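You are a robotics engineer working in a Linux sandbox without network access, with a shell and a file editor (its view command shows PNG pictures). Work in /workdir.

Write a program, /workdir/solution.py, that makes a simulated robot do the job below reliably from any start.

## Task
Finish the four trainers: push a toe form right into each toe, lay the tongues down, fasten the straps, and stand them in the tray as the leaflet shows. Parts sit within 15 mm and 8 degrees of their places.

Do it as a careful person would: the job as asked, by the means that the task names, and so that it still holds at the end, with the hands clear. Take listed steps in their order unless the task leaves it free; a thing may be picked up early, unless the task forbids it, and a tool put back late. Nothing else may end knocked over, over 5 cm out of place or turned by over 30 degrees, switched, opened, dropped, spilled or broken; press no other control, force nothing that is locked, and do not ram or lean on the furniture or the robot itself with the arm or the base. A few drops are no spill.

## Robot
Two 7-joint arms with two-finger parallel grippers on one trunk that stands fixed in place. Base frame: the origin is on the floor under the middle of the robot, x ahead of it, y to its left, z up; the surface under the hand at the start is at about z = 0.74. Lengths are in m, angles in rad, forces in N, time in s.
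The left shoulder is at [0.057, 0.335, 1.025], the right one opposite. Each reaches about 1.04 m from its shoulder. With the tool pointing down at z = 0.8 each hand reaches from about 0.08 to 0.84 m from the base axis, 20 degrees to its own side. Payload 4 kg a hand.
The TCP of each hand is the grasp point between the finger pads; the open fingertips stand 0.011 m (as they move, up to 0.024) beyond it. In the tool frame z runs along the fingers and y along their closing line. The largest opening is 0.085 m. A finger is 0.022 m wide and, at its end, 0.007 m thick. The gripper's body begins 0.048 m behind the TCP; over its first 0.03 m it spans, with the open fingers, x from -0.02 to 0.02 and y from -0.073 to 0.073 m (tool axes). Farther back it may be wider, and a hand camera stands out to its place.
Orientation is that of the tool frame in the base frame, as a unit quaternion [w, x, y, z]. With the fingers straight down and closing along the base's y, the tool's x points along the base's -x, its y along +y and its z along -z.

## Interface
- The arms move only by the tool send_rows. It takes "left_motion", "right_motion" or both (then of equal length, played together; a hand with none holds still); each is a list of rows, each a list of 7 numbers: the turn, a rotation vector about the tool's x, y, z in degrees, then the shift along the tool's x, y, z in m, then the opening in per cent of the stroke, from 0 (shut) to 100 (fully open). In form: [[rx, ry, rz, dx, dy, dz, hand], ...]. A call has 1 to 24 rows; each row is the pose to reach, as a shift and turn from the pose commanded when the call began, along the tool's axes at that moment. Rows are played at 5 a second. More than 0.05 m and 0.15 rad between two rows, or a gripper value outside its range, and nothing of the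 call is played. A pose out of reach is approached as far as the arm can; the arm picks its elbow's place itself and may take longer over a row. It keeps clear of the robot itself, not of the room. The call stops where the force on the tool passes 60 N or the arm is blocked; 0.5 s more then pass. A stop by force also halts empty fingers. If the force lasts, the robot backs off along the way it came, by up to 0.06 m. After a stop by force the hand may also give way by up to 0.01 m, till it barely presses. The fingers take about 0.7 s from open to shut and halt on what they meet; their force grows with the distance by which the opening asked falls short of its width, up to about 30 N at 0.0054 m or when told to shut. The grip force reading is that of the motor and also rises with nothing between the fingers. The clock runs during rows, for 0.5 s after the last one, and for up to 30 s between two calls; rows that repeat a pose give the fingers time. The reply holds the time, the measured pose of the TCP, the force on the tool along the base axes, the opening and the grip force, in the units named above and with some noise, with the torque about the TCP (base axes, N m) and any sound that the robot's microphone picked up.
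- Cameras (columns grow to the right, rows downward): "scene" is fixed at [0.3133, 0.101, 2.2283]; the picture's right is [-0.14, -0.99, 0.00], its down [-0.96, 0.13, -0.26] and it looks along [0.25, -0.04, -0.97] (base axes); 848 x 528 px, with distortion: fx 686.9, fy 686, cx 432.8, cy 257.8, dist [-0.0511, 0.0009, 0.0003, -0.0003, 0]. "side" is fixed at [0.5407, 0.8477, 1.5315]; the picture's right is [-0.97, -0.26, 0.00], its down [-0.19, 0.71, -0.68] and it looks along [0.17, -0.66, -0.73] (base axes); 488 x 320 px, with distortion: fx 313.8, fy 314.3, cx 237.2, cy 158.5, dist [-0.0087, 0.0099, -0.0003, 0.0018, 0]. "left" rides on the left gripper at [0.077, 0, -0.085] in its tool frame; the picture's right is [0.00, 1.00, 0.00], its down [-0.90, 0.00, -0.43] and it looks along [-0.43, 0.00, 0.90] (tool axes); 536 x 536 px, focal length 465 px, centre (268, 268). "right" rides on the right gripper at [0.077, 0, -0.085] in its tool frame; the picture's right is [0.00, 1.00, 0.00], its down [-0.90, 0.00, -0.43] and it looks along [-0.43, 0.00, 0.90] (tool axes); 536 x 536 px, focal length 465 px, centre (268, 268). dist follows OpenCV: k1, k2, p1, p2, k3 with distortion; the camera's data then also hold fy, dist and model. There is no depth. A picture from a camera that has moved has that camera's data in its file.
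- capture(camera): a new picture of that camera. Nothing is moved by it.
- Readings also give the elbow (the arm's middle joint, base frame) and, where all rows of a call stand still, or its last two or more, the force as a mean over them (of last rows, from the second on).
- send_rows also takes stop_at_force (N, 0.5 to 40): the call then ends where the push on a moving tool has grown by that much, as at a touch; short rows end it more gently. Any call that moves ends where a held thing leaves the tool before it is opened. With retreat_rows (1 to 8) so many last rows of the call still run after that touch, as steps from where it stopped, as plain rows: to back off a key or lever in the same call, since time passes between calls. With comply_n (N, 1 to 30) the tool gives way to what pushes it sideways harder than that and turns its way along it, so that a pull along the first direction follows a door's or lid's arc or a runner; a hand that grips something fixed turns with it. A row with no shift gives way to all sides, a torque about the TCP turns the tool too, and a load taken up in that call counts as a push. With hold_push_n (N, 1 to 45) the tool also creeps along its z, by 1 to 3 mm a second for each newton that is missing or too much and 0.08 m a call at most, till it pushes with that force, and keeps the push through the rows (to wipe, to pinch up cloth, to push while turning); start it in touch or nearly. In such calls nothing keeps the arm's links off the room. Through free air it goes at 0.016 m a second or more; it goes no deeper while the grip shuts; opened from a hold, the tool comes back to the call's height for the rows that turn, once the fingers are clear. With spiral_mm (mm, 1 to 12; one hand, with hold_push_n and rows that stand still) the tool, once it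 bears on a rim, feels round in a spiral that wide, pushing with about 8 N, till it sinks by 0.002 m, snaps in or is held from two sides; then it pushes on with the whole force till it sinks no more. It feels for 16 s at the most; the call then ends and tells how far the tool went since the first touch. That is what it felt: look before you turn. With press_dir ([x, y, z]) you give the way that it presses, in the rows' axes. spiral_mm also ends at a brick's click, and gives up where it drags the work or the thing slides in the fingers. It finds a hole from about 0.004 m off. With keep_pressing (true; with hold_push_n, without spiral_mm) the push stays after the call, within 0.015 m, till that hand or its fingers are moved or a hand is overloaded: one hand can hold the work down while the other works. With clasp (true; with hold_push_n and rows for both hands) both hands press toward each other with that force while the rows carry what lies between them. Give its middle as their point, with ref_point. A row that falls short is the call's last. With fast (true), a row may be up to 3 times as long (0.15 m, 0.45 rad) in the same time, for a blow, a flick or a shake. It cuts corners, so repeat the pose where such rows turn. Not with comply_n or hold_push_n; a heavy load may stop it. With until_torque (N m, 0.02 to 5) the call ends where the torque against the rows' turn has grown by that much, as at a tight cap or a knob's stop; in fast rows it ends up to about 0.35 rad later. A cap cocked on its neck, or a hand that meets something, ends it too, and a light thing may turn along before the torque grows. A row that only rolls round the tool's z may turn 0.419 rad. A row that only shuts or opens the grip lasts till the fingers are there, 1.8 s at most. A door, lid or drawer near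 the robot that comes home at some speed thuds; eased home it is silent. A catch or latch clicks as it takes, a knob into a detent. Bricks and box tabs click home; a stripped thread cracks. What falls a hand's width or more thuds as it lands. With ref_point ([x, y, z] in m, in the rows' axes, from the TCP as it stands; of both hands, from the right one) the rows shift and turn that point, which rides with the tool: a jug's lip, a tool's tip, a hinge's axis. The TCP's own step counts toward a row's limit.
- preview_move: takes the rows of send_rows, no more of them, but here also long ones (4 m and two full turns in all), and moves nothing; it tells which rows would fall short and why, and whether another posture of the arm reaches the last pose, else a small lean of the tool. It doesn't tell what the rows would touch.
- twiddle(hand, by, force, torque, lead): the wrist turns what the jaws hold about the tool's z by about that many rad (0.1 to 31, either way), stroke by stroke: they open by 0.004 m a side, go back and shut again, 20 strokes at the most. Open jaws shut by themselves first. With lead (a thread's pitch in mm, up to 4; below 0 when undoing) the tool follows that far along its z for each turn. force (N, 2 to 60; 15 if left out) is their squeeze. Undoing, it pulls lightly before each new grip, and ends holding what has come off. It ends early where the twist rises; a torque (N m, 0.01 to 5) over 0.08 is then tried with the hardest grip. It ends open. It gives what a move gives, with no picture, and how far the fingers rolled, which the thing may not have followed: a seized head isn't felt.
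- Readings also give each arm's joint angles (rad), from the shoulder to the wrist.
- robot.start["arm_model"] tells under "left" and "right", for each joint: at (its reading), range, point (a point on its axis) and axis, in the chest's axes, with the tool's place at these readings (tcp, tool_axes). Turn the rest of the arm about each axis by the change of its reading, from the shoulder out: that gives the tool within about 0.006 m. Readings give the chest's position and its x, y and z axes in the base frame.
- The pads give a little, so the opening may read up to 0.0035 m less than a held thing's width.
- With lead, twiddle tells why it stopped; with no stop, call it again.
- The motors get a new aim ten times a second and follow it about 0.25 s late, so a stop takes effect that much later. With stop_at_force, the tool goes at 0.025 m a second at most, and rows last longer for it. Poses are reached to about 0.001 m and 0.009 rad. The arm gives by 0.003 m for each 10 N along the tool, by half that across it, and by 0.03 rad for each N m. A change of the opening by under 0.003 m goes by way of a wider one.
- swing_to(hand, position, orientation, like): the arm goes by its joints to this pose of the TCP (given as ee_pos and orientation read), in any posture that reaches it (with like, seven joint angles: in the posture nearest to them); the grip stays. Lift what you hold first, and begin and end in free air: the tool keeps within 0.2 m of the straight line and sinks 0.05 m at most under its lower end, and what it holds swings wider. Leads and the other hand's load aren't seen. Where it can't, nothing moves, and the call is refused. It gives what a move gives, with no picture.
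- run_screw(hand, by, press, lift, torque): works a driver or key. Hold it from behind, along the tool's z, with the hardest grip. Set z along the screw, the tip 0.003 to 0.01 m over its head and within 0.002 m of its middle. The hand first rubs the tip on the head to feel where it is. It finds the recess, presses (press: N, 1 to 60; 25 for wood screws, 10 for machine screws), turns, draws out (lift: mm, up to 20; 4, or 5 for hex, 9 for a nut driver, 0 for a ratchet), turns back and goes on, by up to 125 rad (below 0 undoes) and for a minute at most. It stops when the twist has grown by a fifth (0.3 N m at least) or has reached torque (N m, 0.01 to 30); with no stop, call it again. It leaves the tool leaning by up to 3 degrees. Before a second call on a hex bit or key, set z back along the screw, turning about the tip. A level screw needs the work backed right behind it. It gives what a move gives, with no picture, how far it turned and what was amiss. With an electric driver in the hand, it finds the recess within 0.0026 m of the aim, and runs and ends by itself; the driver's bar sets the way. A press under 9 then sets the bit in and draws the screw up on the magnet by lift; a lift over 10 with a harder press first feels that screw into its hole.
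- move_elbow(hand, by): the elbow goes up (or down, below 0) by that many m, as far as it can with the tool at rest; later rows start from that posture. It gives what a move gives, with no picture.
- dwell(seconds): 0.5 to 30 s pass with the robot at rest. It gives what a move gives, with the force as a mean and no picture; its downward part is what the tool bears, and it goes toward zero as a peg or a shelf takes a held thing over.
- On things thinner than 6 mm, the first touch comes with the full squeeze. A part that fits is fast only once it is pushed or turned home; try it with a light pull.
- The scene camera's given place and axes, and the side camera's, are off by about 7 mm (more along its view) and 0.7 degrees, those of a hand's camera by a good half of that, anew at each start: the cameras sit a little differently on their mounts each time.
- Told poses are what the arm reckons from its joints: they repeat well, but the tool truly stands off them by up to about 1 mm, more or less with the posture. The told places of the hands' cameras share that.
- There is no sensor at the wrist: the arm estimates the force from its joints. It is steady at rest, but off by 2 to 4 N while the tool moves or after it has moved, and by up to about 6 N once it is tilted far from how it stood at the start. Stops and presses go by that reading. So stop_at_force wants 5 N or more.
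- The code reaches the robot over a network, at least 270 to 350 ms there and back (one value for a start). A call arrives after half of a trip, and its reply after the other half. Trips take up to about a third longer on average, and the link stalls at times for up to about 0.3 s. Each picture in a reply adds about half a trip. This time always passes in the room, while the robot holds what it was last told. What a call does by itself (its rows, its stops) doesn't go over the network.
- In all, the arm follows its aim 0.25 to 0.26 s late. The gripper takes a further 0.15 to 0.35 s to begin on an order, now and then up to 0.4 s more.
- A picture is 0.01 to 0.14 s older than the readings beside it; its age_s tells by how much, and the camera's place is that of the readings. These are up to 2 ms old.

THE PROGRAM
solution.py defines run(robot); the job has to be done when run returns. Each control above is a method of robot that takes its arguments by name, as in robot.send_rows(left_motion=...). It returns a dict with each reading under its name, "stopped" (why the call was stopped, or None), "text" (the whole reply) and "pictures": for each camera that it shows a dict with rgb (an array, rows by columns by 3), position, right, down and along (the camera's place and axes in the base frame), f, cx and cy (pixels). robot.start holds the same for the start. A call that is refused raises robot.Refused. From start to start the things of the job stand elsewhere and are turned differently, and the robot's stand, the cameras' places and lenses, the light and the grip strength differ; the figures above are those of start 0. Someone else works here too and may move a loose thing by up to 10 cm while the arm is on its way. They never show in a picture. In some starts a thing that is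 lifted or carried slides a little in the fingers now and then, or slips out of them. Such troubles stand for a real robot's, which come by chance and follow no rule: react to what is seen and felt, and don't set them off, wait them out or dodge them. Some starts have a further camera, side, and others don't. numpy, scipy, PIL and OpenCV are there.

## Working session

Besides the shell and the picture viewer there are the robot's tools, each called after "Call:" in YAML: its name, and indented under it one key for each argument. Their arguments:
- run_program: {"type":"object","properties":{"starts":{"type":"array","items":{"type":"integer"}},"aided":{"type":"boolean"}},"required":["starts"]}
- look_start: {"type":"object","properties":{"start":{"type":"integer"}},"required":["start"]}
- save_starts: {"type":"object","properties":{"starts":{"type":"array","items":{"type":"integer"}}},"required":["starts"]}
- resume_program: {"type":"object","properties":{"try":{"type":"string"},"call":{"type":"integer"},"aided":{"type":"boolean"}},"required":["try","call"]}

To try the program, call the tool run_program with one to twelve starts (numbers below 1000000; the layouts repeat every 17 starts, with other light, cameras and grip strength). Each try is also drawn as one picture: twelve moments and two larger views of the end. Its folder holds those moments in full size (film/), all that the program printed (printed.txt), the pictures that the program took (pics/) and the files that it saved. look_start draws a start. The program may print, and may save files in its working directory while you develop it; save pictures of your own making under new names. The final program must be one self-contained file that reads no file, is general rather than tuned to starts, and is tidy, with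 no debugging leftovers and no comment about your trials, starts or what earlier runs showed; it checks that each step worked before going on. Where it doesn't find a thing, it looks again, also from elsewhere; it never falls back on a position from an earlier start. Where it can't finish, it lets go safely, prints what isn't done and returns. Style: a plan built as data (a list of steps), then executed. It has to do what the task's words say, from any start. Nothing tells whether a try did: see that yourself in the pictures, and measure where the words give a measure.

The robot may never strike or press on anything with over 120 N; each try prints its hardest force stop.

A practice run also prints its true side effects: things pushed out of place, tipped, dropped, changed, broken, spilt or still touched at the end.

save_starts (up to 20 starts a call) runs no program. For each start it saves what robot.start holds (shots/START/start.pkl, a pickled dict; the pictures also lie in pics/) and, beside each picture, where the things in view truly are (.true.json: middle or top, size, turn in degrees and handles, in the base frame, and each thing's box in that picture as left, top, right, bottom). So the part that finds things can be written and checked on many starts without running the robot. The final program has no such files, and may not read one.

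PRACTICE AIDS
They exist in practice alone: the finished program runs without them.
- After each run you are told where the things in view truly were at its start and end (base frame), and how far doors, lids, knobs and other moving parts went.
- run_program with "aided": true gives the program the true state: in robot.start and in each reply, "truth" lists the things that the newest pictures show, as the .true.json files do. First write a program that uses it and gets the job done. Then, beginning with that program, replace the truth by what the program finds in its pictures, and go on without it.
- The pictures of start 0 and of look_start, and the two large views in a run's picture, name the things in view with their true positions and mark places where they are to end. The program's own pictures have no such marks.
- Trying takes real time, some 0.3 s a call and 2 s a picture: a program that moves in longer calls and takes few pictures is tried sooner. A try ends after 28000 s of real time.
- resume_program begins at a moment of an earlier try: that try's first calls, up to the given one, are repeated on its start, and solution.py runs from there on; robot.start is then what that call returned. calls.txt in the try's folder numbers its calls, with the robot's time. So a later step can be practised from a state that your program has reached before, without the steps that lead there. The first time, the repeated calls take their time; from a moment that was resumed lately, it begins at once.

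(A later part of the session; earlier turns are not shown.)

```bash
cd /workdir && ls && ls dev src && wc -l src/*.py solution.py && cat dev/build.sh
```

```text
dev
pics
runs
shots
solution.py
src
src_v1
src_v10
src_v11
src_v12
src_v13
src_v2
src_v3
src_v4
src_v5
src_v6
src_v7
src_v8
src_v9
start0
v
dev:
build.sh
cal.py
crop.py
crops.py
d.sh
e1.py
e2.py
e3.py
e4.py
e5.py
e6.py
e7.py
ed.py
env.py
errs.py
geo.py
grips.py
inhand.py
ins.py
last.sh
lay.py
leaf.py
leaf2.py
leaf3.py
leaflets.pkl
lib0.py
log.py
mont.py
mounts8.pkl
nudges.py
p.sh
peek.py
picks.py
planall.sh
plantest.py
planview.py
pushes.py
q1.py
q2.py
raw.py
resurvey.py
s.py
seats_a.pkl
seats_b.pkl
seats_c.pkl
seats_d.pkl
show.py
slips.py
straps.py
t159.py
t168.py
t168b.py
t_false.py
t_glance.py
t_lie.py
t_lie2.py
t_lie3.py
t_lie4.py
t_lie5.py
t_like.py
t_stray.py
t_track.py
t_up.py
t_up2.py
t_yaw.py
t_yaw2.py
t_yaw3.py
t_yaw4.py
views9.pkl
x0.py
x1.py
x1_027.py
x1_030.py
x2.py
x3.py
x4.py
x5.py
x5s.py
x6.py
x7.py
x8.py
xs.sh
yaw4.npy
yaws.py

src:
1_geometry.py
2_shapes.py
3_vision.py
4_arms.py
5_planner.py
6_motions.py
7_bench.py
8_worker.py
9_plan.py
   147 src/1_geometry.py
   176 src/2_shapes.py
   500 src/3_vision.py
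   208 src/4_arms.py
   228 src/5_planner.py
   315 src/6_motions.py
   126 src/7_bench.py
   619 src/8_worker.py
    62 src/9_plan.py
  2381 solution.py
  4762 total
#!/bin/bash
# build.sh [log] : concatenates src/ into solution.py, with the development logging if asked
cd /workdir; cat src/*.py > solution.py; for x in "$@"; do cat dev/$x.py >> solution.py; done; python3 -c "import ast;ast.parse(open('solution.py').read())" && wc -l solution.py
```

```bash
cd /workdir && cat src/8_worker.py
```

```text
# ---------------------------------------------------------------------------------- the work

# The spot on each kind of thing that a camera is aimed at, and from what height over the table.
CLOSE_LOOKS = {Form: (mm(0, 0, 20), 0.34), Shoe: (mm(-30, 0, 55), 0.39), Tray: (mm(0, 0, 15), 0.55)}


def require(chosen, what):
    if not chosen:
        raise Setback(f"found no way to {what}")
    return chosen


class Worker:
    def __init__(self, robot):
        self.hands = [Hand(robot, side) for side in HANDS]
        self.stalls = Counter()  # tries in a row that did not bring the form on in each shoe
        self.seats = {}  # how the form sat in each shoe before the last try at it
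        self.tray_shift = 0.0  # how far pushed forms have shoved the tray
        self.bench = Bench()
        self.bench.table = Table(0.0, *(hand.arm.shoulder[1] * 1.4 for hand in self.hands[::-1]))

    # Getting about

    def rise(self, hand):
        goal = self.bench.planner().raised(hand, hand.asked_pose, Leg([], hand.gap))
        _, aside, rise = (goal - hand.pose)[:3, 3]
        if max(rise, abs(aside)) > 0.01:
            hand.must_move([over(hand, hand.asked_pose, rise), goal], 0.02)

    def travel(self, hand, goal, posture):
        planner = self.bench.planner()
        self.rise(hand)
        if planner.swing_is_clear(hand, posture) and hand.swing(goal, posture):
            return
        self.rise(hand)
        resting = planner.posture_for(hand, hand.rest, [])[1]
        if not (planner.swing_is_clear(hand, resting) and hand.swing(hand.rest, resting)):
            hand.must_move([pose(hand.rest[:3, 3], aim(heading(hand.asked_pose)))])
            hand.swing(hand.rest, resting)
        if not (planner.swing_is_clear(hand, posture) and hand.swing(goal, posture)):
            hand.must_move([goal])

    def retire(self, hand):
        if math.dist(hand.pose[:3, 3], hand.rest[:3, 3]) > 0.02:
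            self.travel(hand, hand.rest, self.bench.planner().posture_for(hand, hand.rest, [])[1])

    def begin(self, chosen, what):
        """Take the hand to the start of a motion, with the other hand out of its way."""
        hand = require(chosen, what).hand
        for other in self.hands:
            if other is not hand:
                self.retire(other)
        self.rise(hand)
        hand.set_gap(chosen.legs[0].gap)
        self.travel(hand, chosen.entry, chosen.posture)
        return hand, [leg.goals for leg in chosen.legs]

    def best(self, family, thing, *details, hands=None):
        return self.bench.planner(thing).best(
            option for hand in hands or self.hands for option in family(hand, thing, *details))

    # Looking

    def face(self, spot, height, hands=None, yaws=None):
        options = [replace(option, cost=option.cost + 2 * abs(spot[1] - hand.pose[1, 3]))
                   for hand in hands or self.hands
                   for option in looks(hand, np.asarray(spot), height, self.bench.table, yaws)]
        return self.begin(self.bench.planner().best(options), "look there")[0]

    def survey_views(self, thorough):
        """(hand, spot, yaws); views turned against each other tie down a camera's mount."""
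        for hand in self.hands:
            y = hand.arm.shoulder[1]
            views = [(0.76, 0.1, None), (0.78, y + 0.1, None), (0.72, y, None),
                     (0.70, 1.3 * y + 0.06, [math.copysign(60, y)]),
                     (0.72, 0.5 * y + 0.04, [math.copysign(30, -y)])]
            if thorough:
                views = [(0.95, y - 0.1, None), (0.95, y + 0.25, None), (0.65, y + 0.3, None),
                         (0.62, y - 0.1, None)]
            yield from ((hand, (*spot, TABLE_Z), yaws) for *spot, yaws in views)

    def survey(self):
        """Calibrate the hand cameras and find the table and everything on it."""
        shots = []
        for thorough in (False, True):
            for hand, spot, yaws in self.survey_views(thorough):
                with suppress(Setback):
                    shots.append((hand, self.face(spot, 0.55, [hand], yaws).capture()))
            for hand in self.hands:
                hand.mount = calibrate_mount([shot for by, shot in shots if by is hand])
            if self.bench.discover([Picture(shot, by.mount, FULL_GAP) for by, shot in shots]):
                break
        if not self.bench.tray:
            raise Setback("the tray was not found")
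        self.read_label()

    def read_label(self):
        """Turn the tray's frame round if the wall that faces the robot bears no label."""
        tray = self.bench.tray
        for distance in (0.30, 0.25, 0.35):
            hand = self.begin(self.bench.planner().best(
                option for hand in self.hands for option in label_looks(hand, tray, distance)),
                "read the tray's label")[0]
            contrast = label_contrast(hand.picture(), tray)
            if contrast and not 1.12 < contrast < 1.35:
                break
        if not contrast:
            raise Setback("the tray's wall could not be seen")
        if contrast < 1.22:
            tray.pose = tray.pose @ level(0, 0, 180)

    def show(self, thing, spot, height):
        """A picture of a spot, with the poses brought up to date; None if it lacks the thing."""
        picture = self.face(spot, height).picture()
        return picture if thing in self.bench.track(picture, thing) else None

    def search(self, thing):
        """Look for a thing round where it was, then over the whole table."""
        spots = {spot for thorough in (False, True)
                 for _, spot, yaws in self.survey_views(thorough) if not yaws}
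        for spot in [thing.pose[:3, 3], *sorted(spots, key=partial(math.dist, thing.pose[:3, 3]))]:
            with suppress(Setback):
                if self.show(thing, spot, 0.55):
                    return True
            if isinstance(thing, Form) and not self.bench.lacks_forms():
                break
        self.bench.write_off(thing)
        return False

    def look_at(self, thing):
        """A picture from right over a thing, with all poses brought up to date."""
        spot, height = CLOSE_LOOKS[type(thing)]
        for _ in range(3):
            for lost in list(self.bench.missing):
                if lost in self.bench.missing and not self.search(lost) and lost is thing:
                    raise Setback(f"the {thing} is nowhere to be seen")
            before = thing.pose
            picture = self.show(thing, carry(before, spot), height)
            if not picture:
                self.bench.missing.add(thing)
            elif apart(before, thing.pose)[0] < 0.03:
                return picture
        raise Setback(f"lost sight of the {thing}")

    def inspect(self, shoe):
        """See how far the work on a shoe has come; a laid tongue hides the form."""
        picture = self.look_at(shoe)
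        shoe.tongue_down, shoe.strapped = closures(picture, shoe)
        if shoe.seat and not shoe.tongue_down:
            shoe.seat = form_seat(picture, shoe)

    def glance(self, hand, thing):
        """Make sure from close by that a thing is still where the hand is heading for it."""
        picture = hand.picture()
        mask = self.bench.mask(picture, thing, hand.held())
        if picture.in_view(thing, mask) > 0.15:
            best = fit(thing, [(picture, mask)], 0.004, 0.001)[0]
            if picture.score(thing, mask) < 0.72 * max(best, 0) - 1500:
                raise Setback(f"the {thing} is not where it was")

    # Holding things

    def let_go(self, hand):
        """Open the fingers; returns the thing, now believed to stand right below."""
        (thing,), hand.load = hand.held(), None
        hand.set_gap(max(hand.gap + 0.01, hand.grip.opening))
        floor = TRAY_FLOOR if self.bench.tray.holds(thing.pose[:3, 3]) else 0
        resting = level(*thing.pose[:2, 3], heading(thing.pose), TABLE_Z + floor)
        if isinstance(thing, Form):
            self.bench.forms.append(thing)
        else:
            thing = next(shoe for shoe in self.bench.shoes if str(shoe) == str(thing))
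        thing.pose = resting
        return thing

    def put_back(self, hand):
        """Take the held thing back the way it came and stand it where it was."""
        start, *way = hand.trail
        back = [tool for tool in way[::-1] if math.dist(tool[:3, 3], start[:3, 3]) > 0.02]
        if hand.move(back, 0.005, touch=14):
            hand.move([start], 0.005, touch=6)

    def recover(self):
        """After a setback: put down gently what the hands still hold and bring them up."""
        for hand in self.hands:
            if hand.load:
                hand.move([hand.asked_pose] * 3)
                if hand.feels_something():
                    self.put_back(hand)
                self.bench.missing.add(self.let_go(hand))
            with suppress(Setback):
                self.rise(hand)

    # Toe forms

    def carry_form(self, form, chosen, out_of=None):
        """Pick a form up and take it to where it is wanted; returns the legs that are left."""
        hand, (hover, down, lift, way, arrive, *_) = self.begin(chosen, "pick up a toe form")
        hand.must_move(hover)
        self.glance(hand, out_of or form)
        deeper = shifted(down[-1], z=-0.002 * min(len(self.bench.fruitless), 3))
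        self.bench.fruitless.append(chosen)
        if not hand.move([deeper], 0.005, touch=8) and hand.pose[2, 3] > down[-1][2, 3] + 0.004:
            raise Setback("the fingers came down on something")
        hand.take(form, chosen.purpose[0])
        if not out_of:
            self.bench.forms.remove(form)
        hand.feel_hold()
        hand.must_move(subdivided(hand.asked_pose, lift, 0.013) + way + arrive, 0.041)
        hand.feel_hold()
        self.bench.fruitless.clear()
        return chosen.legs[5:]

    def move_form(self, form, chosen, out_of=None):
        hand, (lower, away, leave) = chosen.hand, self.carry_form(form, chosen, out_of)
        hand.must_move(lower.goals[:1])
        hand.move(lower.goals[1:], 0.005, touch=6)
        self.let_go(hand).tries = 0
        hand.must_move(away.goals[1:], 0.012)
        hand.must_move(leave.goals)

    def insert_form(self, form, shoe, chosen):
        hand, shoe.seat = chosen.hand, Seat()
        near, lodge, *fork = self.carry_form(form, chosen)
        self.glance(hand, shoe)
        hand.must_move(near.goals, 0.015)
        arrived = hand.move(lodge.goals, 0.005, touch=8)
        if not arrived and hand.pose[2, 3] > lodge.goals[0][2, 3] + 0.008:
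            raise Setback(f"the form did not go into the {shoe}")
        hand.load = None
        self.work_fork(hand, fork)

    def plan_delivery(self, planner, form, ways_in):
        """The motion that takes a form from where it lies to one of the ways into a shoe."""
        return cheapest(planner.linked(pick, way_in) for way_in in ways_in
                        if (pick := planner.best(picks(way_in.hand, form, [way_in.purpose]))))

    def tray_spots(self, planner, form, way_in):
        """(rough cost, whether it can go on from there, form at a free place in the tray)."""
        def stretch(thing):
            return max(math.dist(way_in.hand.arm.shoulder, thing.pose[:3, 3]), 0.68)

        spots = []
        for bay, x, yaw in itertools.product(range(4), (-0.055, 0, 0.055), range(0, 360, 15)):
            there = replace(form, pose=self.bench.tray.bay(bay) @ level(x, 0, yaw))
            if planner.room_for(there.cloud()) < 0.006:
                continue
            cost = np.dot(apart(form.pose, there.pose), (8, 0.01)) - 8 * x + 3 * abs(bay - 1.5)
            if pick := planner.best(picks(way_in.hand, there, [way_in.purpose])):
                onward = pick.cost + np.dot(apart(pick.entry, way_in.entry), (8, 0.02))
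                spots.append((cost + onward, True, there))
            elif stretch(there) < stretch(form) - 0.02:
                spots.append((cost + 18 * stretch(there), False, there))
        return sorted(spots, key=lambda spot: spot[0])

    def plan_staging(self, planner, form, ways_in):
        """The motion that sets a form down in the tray, turned for a grip from behind."""
        def with_spots(pick):
            for cost, final, there in spots:
                if down := planner.best(set_downs(pick.hand, pick.purpose, there)):
                    total = down.cost + pick.purpose.cost + cost
                    yield pick, replace(down, cost=total), final and there

        grips = list(itertools.islice(planner.ranked(
            option for hand in self.hands for option in picks(hand, form, carry_grips(form))), 12))
        spots = self.tray_spots(planner, form, ways_in[0]) if grips else []
        pairs = sorted((pair for pick in grips for pair in itertools.islice(with_spots(pick), 4)),
                       key=lambda pair: pair[0].cost + pair[1].cost)
        moves = (planner.linked(pick, down) for pick, down, there in pairs
                 if not there or self.plan_delivery(planner, there, ways_in[:1]))
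        return cheapest(itertools.islice(filter(None, moves), 8))

    def plan_nudge(self, planner, form):
        """The first of the fewest and surest pushes that leave a form where it can be gripped."""
        hand = min(self.hands, key=lambda hand: math.dist(hand.arm.shoulder, form.pose[:3, 3]))
        wrists = np.array([carry(grip.tool, (0, 0, -hand.arm.wrist)) for grip in carry_grips(form)])
        queue, reached, numbers, tray = [], {}, itertools.count(), self.bench.tray
        spares_tray = self.tray_shift > 0.024 and not tray.holds(form.pose[:3, 3])

        def branch(start, spent, first):
            for spot, trail in slides(start):
                stretch = np.linalg.norm(carry(trail[-1], wrists) - hand.arm.shoulder, axis=1).min()
                outlook = 3 + 100 * max(0, stretch + 0.05 - hand.arm.reach)
                heapq.heappush(queue, (spent + outlook, next(numbers), first, (spent, spot, trail)))

        def hindrance(trail):
            """Only a short push may brush the form against its neighbours, and seldom the tray."""
            swept = np.vstack([carry(frame, form.surface * 0.9) for frame in trail[1:]])
            if (not self.bench.table.bears(swept) or spares_tray and tray.holds(swept)
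                    or any(apart(other.pose, trail[-1])[0] < 0.04
                           for other in self.bench.forms if other is not form)):
                return math.inf
            room = planner.room_for(swept)
            return ramp(room, 0.008, 0.001) if room > 0.001 else 5 if len(trail) <= 4 else math.inf

        branch(form.pose, 0, None)
        while queue and len(reached) < 150:
            *_, first, slide = heapq.heappop(queue)
            if not slide:
                return first
            spent, spot, trail = slide
            cell = (*np.round(trail[-1][:2, 3] / 0.015), round(heading(trail[-1]) / 12))
            if (cell in reached or math.isinf(spent := spent + hindrance(trail))
                    or not (push := planner.best(nudges(hand, form, spot, trail)))):
< truncated lines 305-306 >
...r push
            grips = list(itertools.takewhile(bool, (
                planner.best(picks(hand, replace(form, pose=frame), carry_grips(form)))
                for frame in trail[:-3:-1])))
            if grips:
                outlook = sum(grip.cost for grip in grips) / 3 + 4 * (2 - len(grips))
                heapq.heappush(queue, (spent + outlook, next(numbers), reached[cell], None))
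            branch(trail[-1], spent + 1, reached[cell])
        firsts = [first for *_, first, slide in sorted(queue) if not slide]
        return next(iter(firsts or reached.values()), None)

    def nudge_form(self, form, chosen):
        hand, (hover, down, push, away, leave) = self.begin(chosen, "get at a toe form")
        hand.must_move(hover)
        self.glance(hand, form)
        self.bench.fruitless.append(chosen)
        hand.must_move(down, 0.005, touch=8)
        if hand.move(push, 0.005, touch=8):
            self.bench.fruitless.pop()
            form.pose = chosen.purpose
            hand.must_move(away, 0.012)
            hand.must_move(leave)
        tray, before = self.bench.tray, self.bench.tray.pose
        if tray.holds(carry(chosen.purpose, form.surface * 1.15)):
            self.look_at(tray)
            self.tray_shift += apart(before, tray.pose)[0]

    def free_spots(self, planner, near):
        """Places in the tray with room for a form to settle, the nearest first."""
        tray = self.bench.tray
        away = 180 * round(heading(tray.pose) / 180)
        spots = [tray.bay(bay) @ level(0, 0, away) @ level(x, 0, yaw) for bay in range(4)
                 for x in (0.04, 0) for yaw in (0, 15, -15, 30, -30)]
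        return sorted((spot for spot in spots if planner.room_for(Form(spot).cloud()) > 0.006),
                      key=lambda spot: apart(spot, near)[0] + 2 * apart(spot, tray.pose)[0])

    def plan_flips(self, planner, form):
        """Ways to set an upturned form down on its nose, so that it settles the right way up."""
        stands = [replace(form, pose=spot @ ON_NOSE @ inverse(UPTURN))
                  for spot in self.free_spots(planner, form.pose)]
        flips = planner.ranked(replace(option, cost=option.cost + number / 10)
                               for number, there in enumerate(stands)
                               for hand in self.hands for grip in FLIP_GRIPS
                               for option in set_downs(hand, grip, there))
        return require(list(itertools.islice(flips, 12)), "turn a toe form over")

    def extract_form(self, shoe, x):
        """Take a form that has rolled over out of a shoe and lay it in the tray."""
        self.bench.fruitless.clear()
        pinch = require(self.best(extractions, shoe, x), f"reach into the {shoe}")
        hand, grip, planner = pinch.hand, pinch.purpose, self.bench.planner()
        lying = pose(mm(0, 0, 36), turn("y", 22)) @ ON_SIDE
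        downs = planner.ranked(option for spot in self.free_spots(planner, shoe.pose)[:8]
                               for option in set_downs(hand, grip, Form(spot @ lying)))
        chosen = require(next(filter(None, (planner.linked(pinch, down) for down in downs)), None),
                         f"take a toe form out of the {shoe}")
        self.move_form(Form(None), chosen, shoe)

    def recover_form(self):
        """Find a form that was lost, and get it off a shoe if it has fallen on one."""
        def stray_at(shoe):
            return self.bench.lacks_forms() and self.bench.stray_form(self.look_at(shoe), shoe)

        for shoe in self.bench.shoes:
            if form := stray_at(shoe):
                x, y, _ = carry(inverse(shoe.pose), form.pose[:3, 3])
                if shoe.side * y > 0 and abs(x) < 0.07 and self.best(strap_sweeps, shoe):
                    self.stroke(shoe, strap_sweeps, 7)
                    form = stray_at(shoe)
            if form:
                self.clear_space(form)
        if self.bench.lacks_forms():
            self.bench.forms.append(form := Form(self.bench.tray.pose))
            self.bench.missing.add(form)
            self.search(form)

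    def handiest_form(self, ways_in):
        hand = ways_in[0].hand

        def effort(form):
            planner = self.bench.planner(form)
            if self.plan_delivery(planner, form, ways_in):
                return form.tries - 6
            pick = planner.best(picks(hand, form, carry_grips(form)))
            awkwardness = pick.cost / 4 if pick else 2
            if self.bench.tray.holds(form.pose[:3, 3]):
                return form.tries + awkwardness - 5
            other_side = abs(form.pose[1, 3] - hand.arm.shoulder[1]) > 0.35
            return form.tries / 3 + awkwardness + 5 * other_side

        if self.bench.lacks_forms():
            self.recover_form()
        if not self.bench.forms:
            raise DeadEnd("no toe form is left on the table")
        return min(self.bench.forms, key=effort)

    def put_form_in(self, shoe):
        """Lead a form into the shoe; first push or turn it till it can be gripped from behind."""
        def plan_ways_in():
            return list(filter(None, (self.best(insertions, shoe, grip) for grip in LEAD_GRIPS)))

        first_ways = require(plan_ways_in(), f"reach into the {shoe}")
        for _ in range(10):
            form = self.handiest_form(first_ways)
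            form.tries += 1
            try:
                self.look_at(form)
            except Setback:
                self.clear_space(form)
                raise
            planner = self.bench.planner(form)
            ways = self.plan_flips(planner, form) if form.upturned else plan_ways_in()
            move = None
            if form.tries < 6 or form.tries % 3:  # else it resists the grips and gets a push
                lies_free = planner.room_for(form.cloud()) > 0.001
                move = lies_free and self.plan_delivery(planner, form, ways)
                if move and not form.upturned:
                    self.insert_form(form, shoe, move)
                    return
                move = move or self.plan_staging(planner, form, ways or first_ways)
            if move:
                self.move_form(form, move)
            elif not self.clear_space(form):
                self.nudge_form(form, self.plan_nudge(planner, form))
            self.look_at(shoe)
            if move:
                self.make_room(shoe)
        raise Setback("got no toe form into the hand")

    def work_fork(self, hand, legs):
        for leg in legs:
            hand.set_gap(leg.gap)
            hand.move(leg.goals, *((0.008, None) if leg in legs[-2:] else (0.005, 12)))
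        self.rise(hand)

    def ease_form(self, shoe, family):
        chosen = self.best(family, shoe)
        hand = self.begin(chosen, f"reach into the {shoe}")[0]
        self.glance(hand, shoe)
        self.work_fork(hand, chosen.legs)

    # Work on a shoe

    def stroke(self, shoe, family, force, *details):
        chosen = self.best(family, shoe, *details)
        hand, (lead, stroke, away, _) = self.begin(chosen, f"work on the {shoe}")
        hand.must_move(lead)
        self.glance(hand, shoe)
        hand.move(stroke, 0.005, touch=force)
        if math.dist(hand.pose[:3, 3], stroke[-1][:3, 3]) < 0.015:
            hand.set_gap(chosen.legs[2].gap)
            hand.set_gap(chosen.legs[1].gap)
            hand.must_move(away, 0.02)
        self.rise(hand)
        return chosen

    def fill(self, shoe):
        """Bring the form one stage on, by another means if the last one gained nothing."""
        self.make_room(shoe)
        seat, before = shoe.seat, self.seats.get(shoe)
        stalled = seat and before and seat.lie == before.lie and (
            seat.shortfall >= before.shortfall - 4)
        self.seats[shoe], self.stalls[shoe] = seat, self.stalls[shoe] + 1 if stalled else 0
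        if not seat:
            self.put_form_in(shoe)
            return
        push = partial(self.stroke, shoe, form_pushes, 12, seat)
        press = partial(self.stroke, shoe, form_presses, 9, seat)
        edge = partial(self.stroke, shoe, heel_strokes, 9)
        ease, tip = (partial(self.ease_form, shoe, kind) for kind in (form_easings, form_tippings))
        extracts = [partial(self.extract_form, shoe, x) for x in (-45, -38, -54, -62)]
        if seat.lie != "flat":
            means = {"perched": [ease, ease, *extracts], "rolled": [*extracts, ease, push],
                     "standing": [tip, ease, tip, push, *extracts]}[seat.lie]
        elif seat.shortfall > 55 or seat.shortfall > 46 and abs(seat.skew) > 6:
            means = [edge, edge, push, edge, ease, extracts[0]]
        elif seat.shortfall > 46:
            means = [push, edge, push, ease]
        elif seat.shortfall >= HOME:
            means = [press, push] if seat.shortfall < 15 else [push, press]
        else:
            means = [push]
            shoe.straightenings += 1
        means[self.stalls[shoe] % len(means)]()

    def lay_tongue(self, shoe):
        """Lay the tongue down, unless the form has come loose from the toe meanwhile."""
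        if not shoe.seat or shoe.seat.shortfall > 2 * HOME:
            self.fill(shoe)
            return
        self.make_room(shoe)
        self.bench.fruitless.append(self.stroke(shoe, tongue_strokes, 7))
        shoe.tongue_down = True

    def fasten_strap(self, shoe):
        self.make_room(shoe)
        self.bench.fruitless.append(self.stroke(shoe, strap_strokes, 9))
        shoe.strapped = True

    # Moving shoes

    def move_shoe(self, shoe, chosen):
        hand, (hover, down, lift, way, lower, away, leave) = self.begin(chosen, f"move the {shoe}")
        grip = chosen.purpose[0]
        hand.must_move(hover)
        self.glance(hand, shoe)
        hand.must_move(down, 0.005, touch=12)
        hand.take(shoe, grip)
        for goals, step in ((lift, 0.012), (way + lower[:1], 0.03)):
            hand.feel_hold()
            hand.must_move(goals, step)
        hand.feel_hold()
        hand.move([shifted(lower[-1], z=-0.002)], 0.005, touch=7)
        self.let_go(hand)
        hand.must_move(away[1:], 0.012)
        hand.must_move(leave)

    def work_cost(self, planner, shoe):
        """The cost of the work that is left to do on a shoe where it stands."""
        families = [] if shoe.seat else [insertions]
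        if not (shoe.filled or shoe.tongue_down):
            families += [heel_strokes, form_pushes, form_presses]
        families += [] if shoe.tongue_down else [tongue_strokes]
        families += [] if shoe.strapped else [
            lambda hand, at: strap_strokes(hand, replace(at, tongue_down=True))]
        families += [lambda hand, at: shoe_moves(hand, replace(at, tongue_down=True, strapped=True),
                                                 at.pose, SHOE_GRIPS, [0.04])]
        worst = 0
        for family in families:
            chosen = planner.best(option for hand in self.hands for option in family(hand, shoe))
            if not chosen:
                return math.inf
            worst = max(worst, chosen.cost)
        return worst

    def shift_shoe(self, planner, shoe, cost_at, farthest=60):
        """Slide a shoe to the least costly place nearby. False if there is none."""
        def best_move(there, grips, heights):
            return planner.best(option for hand in self.hands
                                for option in shoe_moves(hand, shoe, there.pose, grips, heights))

        yaw = heading(shoe.pose)
        changes = sorted((math.hypot(x, y, straighten * yaw) / 40, x, y, straighten)
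                         for x in range(-200, farthest + 1, 20) for y in range(-90, 91, 15)
                         for straighten in (0, 0.5, 1))
        moves = []
        for cost, x, y, straighten in changes:
            there = replace(shoe, pose=level(*(shoe.pose[:2, 3] + mm(x, y)), yaw * (1 - straighten),
                                             TABLE_Z))
            if not self.bench.table.bears(there.cloud()) or planner.room_for(there.cloud()) < 0.006:
                continue
            cost += cost_at(there)
            if math.isfinite(cost):
                move = (best_move(there, SHOE_GRIPS, (0.008, 0.04))
                        or best_move(there, COLLAR_GRIPS, (0,)))
                moves += [replace(move, cost=cost + move.cost)] if move else []
            if len(moves) == 15:
                break
        if moves:
            self.move_shoe(shoe, cheapest(moves))
            self.look_at(shoe)
        return bool(moves)

    def make_room(self, shoe):
        """Shift a shoe if the work cannot be done where it stands."""
        planner = self.bench.planner(shoe)
        if math.isinf(self.work_cost(planner, shoe)):
            self.shift_shoe(planner, shoe, partial(self.work_cost, planner))

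    def clear_space(self, form):
        """Shift a shoe that a form has fallen close beside. False if there is none to shift."""
        def hindrance(shoe):
            return math.inf if form.crowds(shoe.pose) else 0

        for shoe in sorted(self.bench.shoes, key=lambda shoe: apart(shoe.pose, form.pose)[0]):
            if hindrance(shoe):
                self.look_at(shoe)
                if self.shift_shoe(self.bench.planner(shoe, form), shoe, hindrance, 200):
                    return True
        return False

    def bay_of(self, shoe):
        return self.bench.tray.bay(BAY_ORDER.index((shoe.colour, shoe.side)))

    def stands_in_bay(self, shoe):
        distance, angle = apart(shoe.pose, self.bay_of(shoe))
        return distance < 0.008 and angle < 4

    def plan_carry(self, planner, shoe):
        """The move into the shoe's bay, or into another bay from which that one can be reached."""
        def move(start, end):
            return planner.best(option for hand in self.hands for option in shoe_moves(
                hand, replace(shoe, pose=start), end, SHOE_GRIPS, (0.05, 0.13, 0.19)))

        goal, tray = self.bay_of(shoe), self.bench.tray
        stops = [tray.bay(bay) @ level(0, 0, yaw) for bay in range(4) for yaw in (0, 180)]
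        return move(shoe.pose, goal) or cheapest(
            replace(first, cost=first.cost + second.cost) for stop in stops
            if planner.room_for(replace(shoe, pose=shifted(stop, z=0.03)).cloud()) > 0
            and (first := move(shoe.pose, stop)) and (second := move(stop, goal)))

    def put_in_tray(self, shoe):
        def onward_cost(there):
            return getattr(self.plan_carry(planner, there), "cost", math.inf)

        self.look_at(self.bench.tray)
        if any(form.crowds(self.bay_of(shoe)) for form in self.bench.forms):
            raise DeadEnd("a toe form lies in the way")
        planner = self.bench.planner(shoe)
        if chosen := self.plan_carry(planner, shoe):
            self.move_shoe(shoe, chosen)
        elif not self.shift_shoe(planner, shoe, onward_cost):
            raise DeadEnd("found no way to the bay")
```

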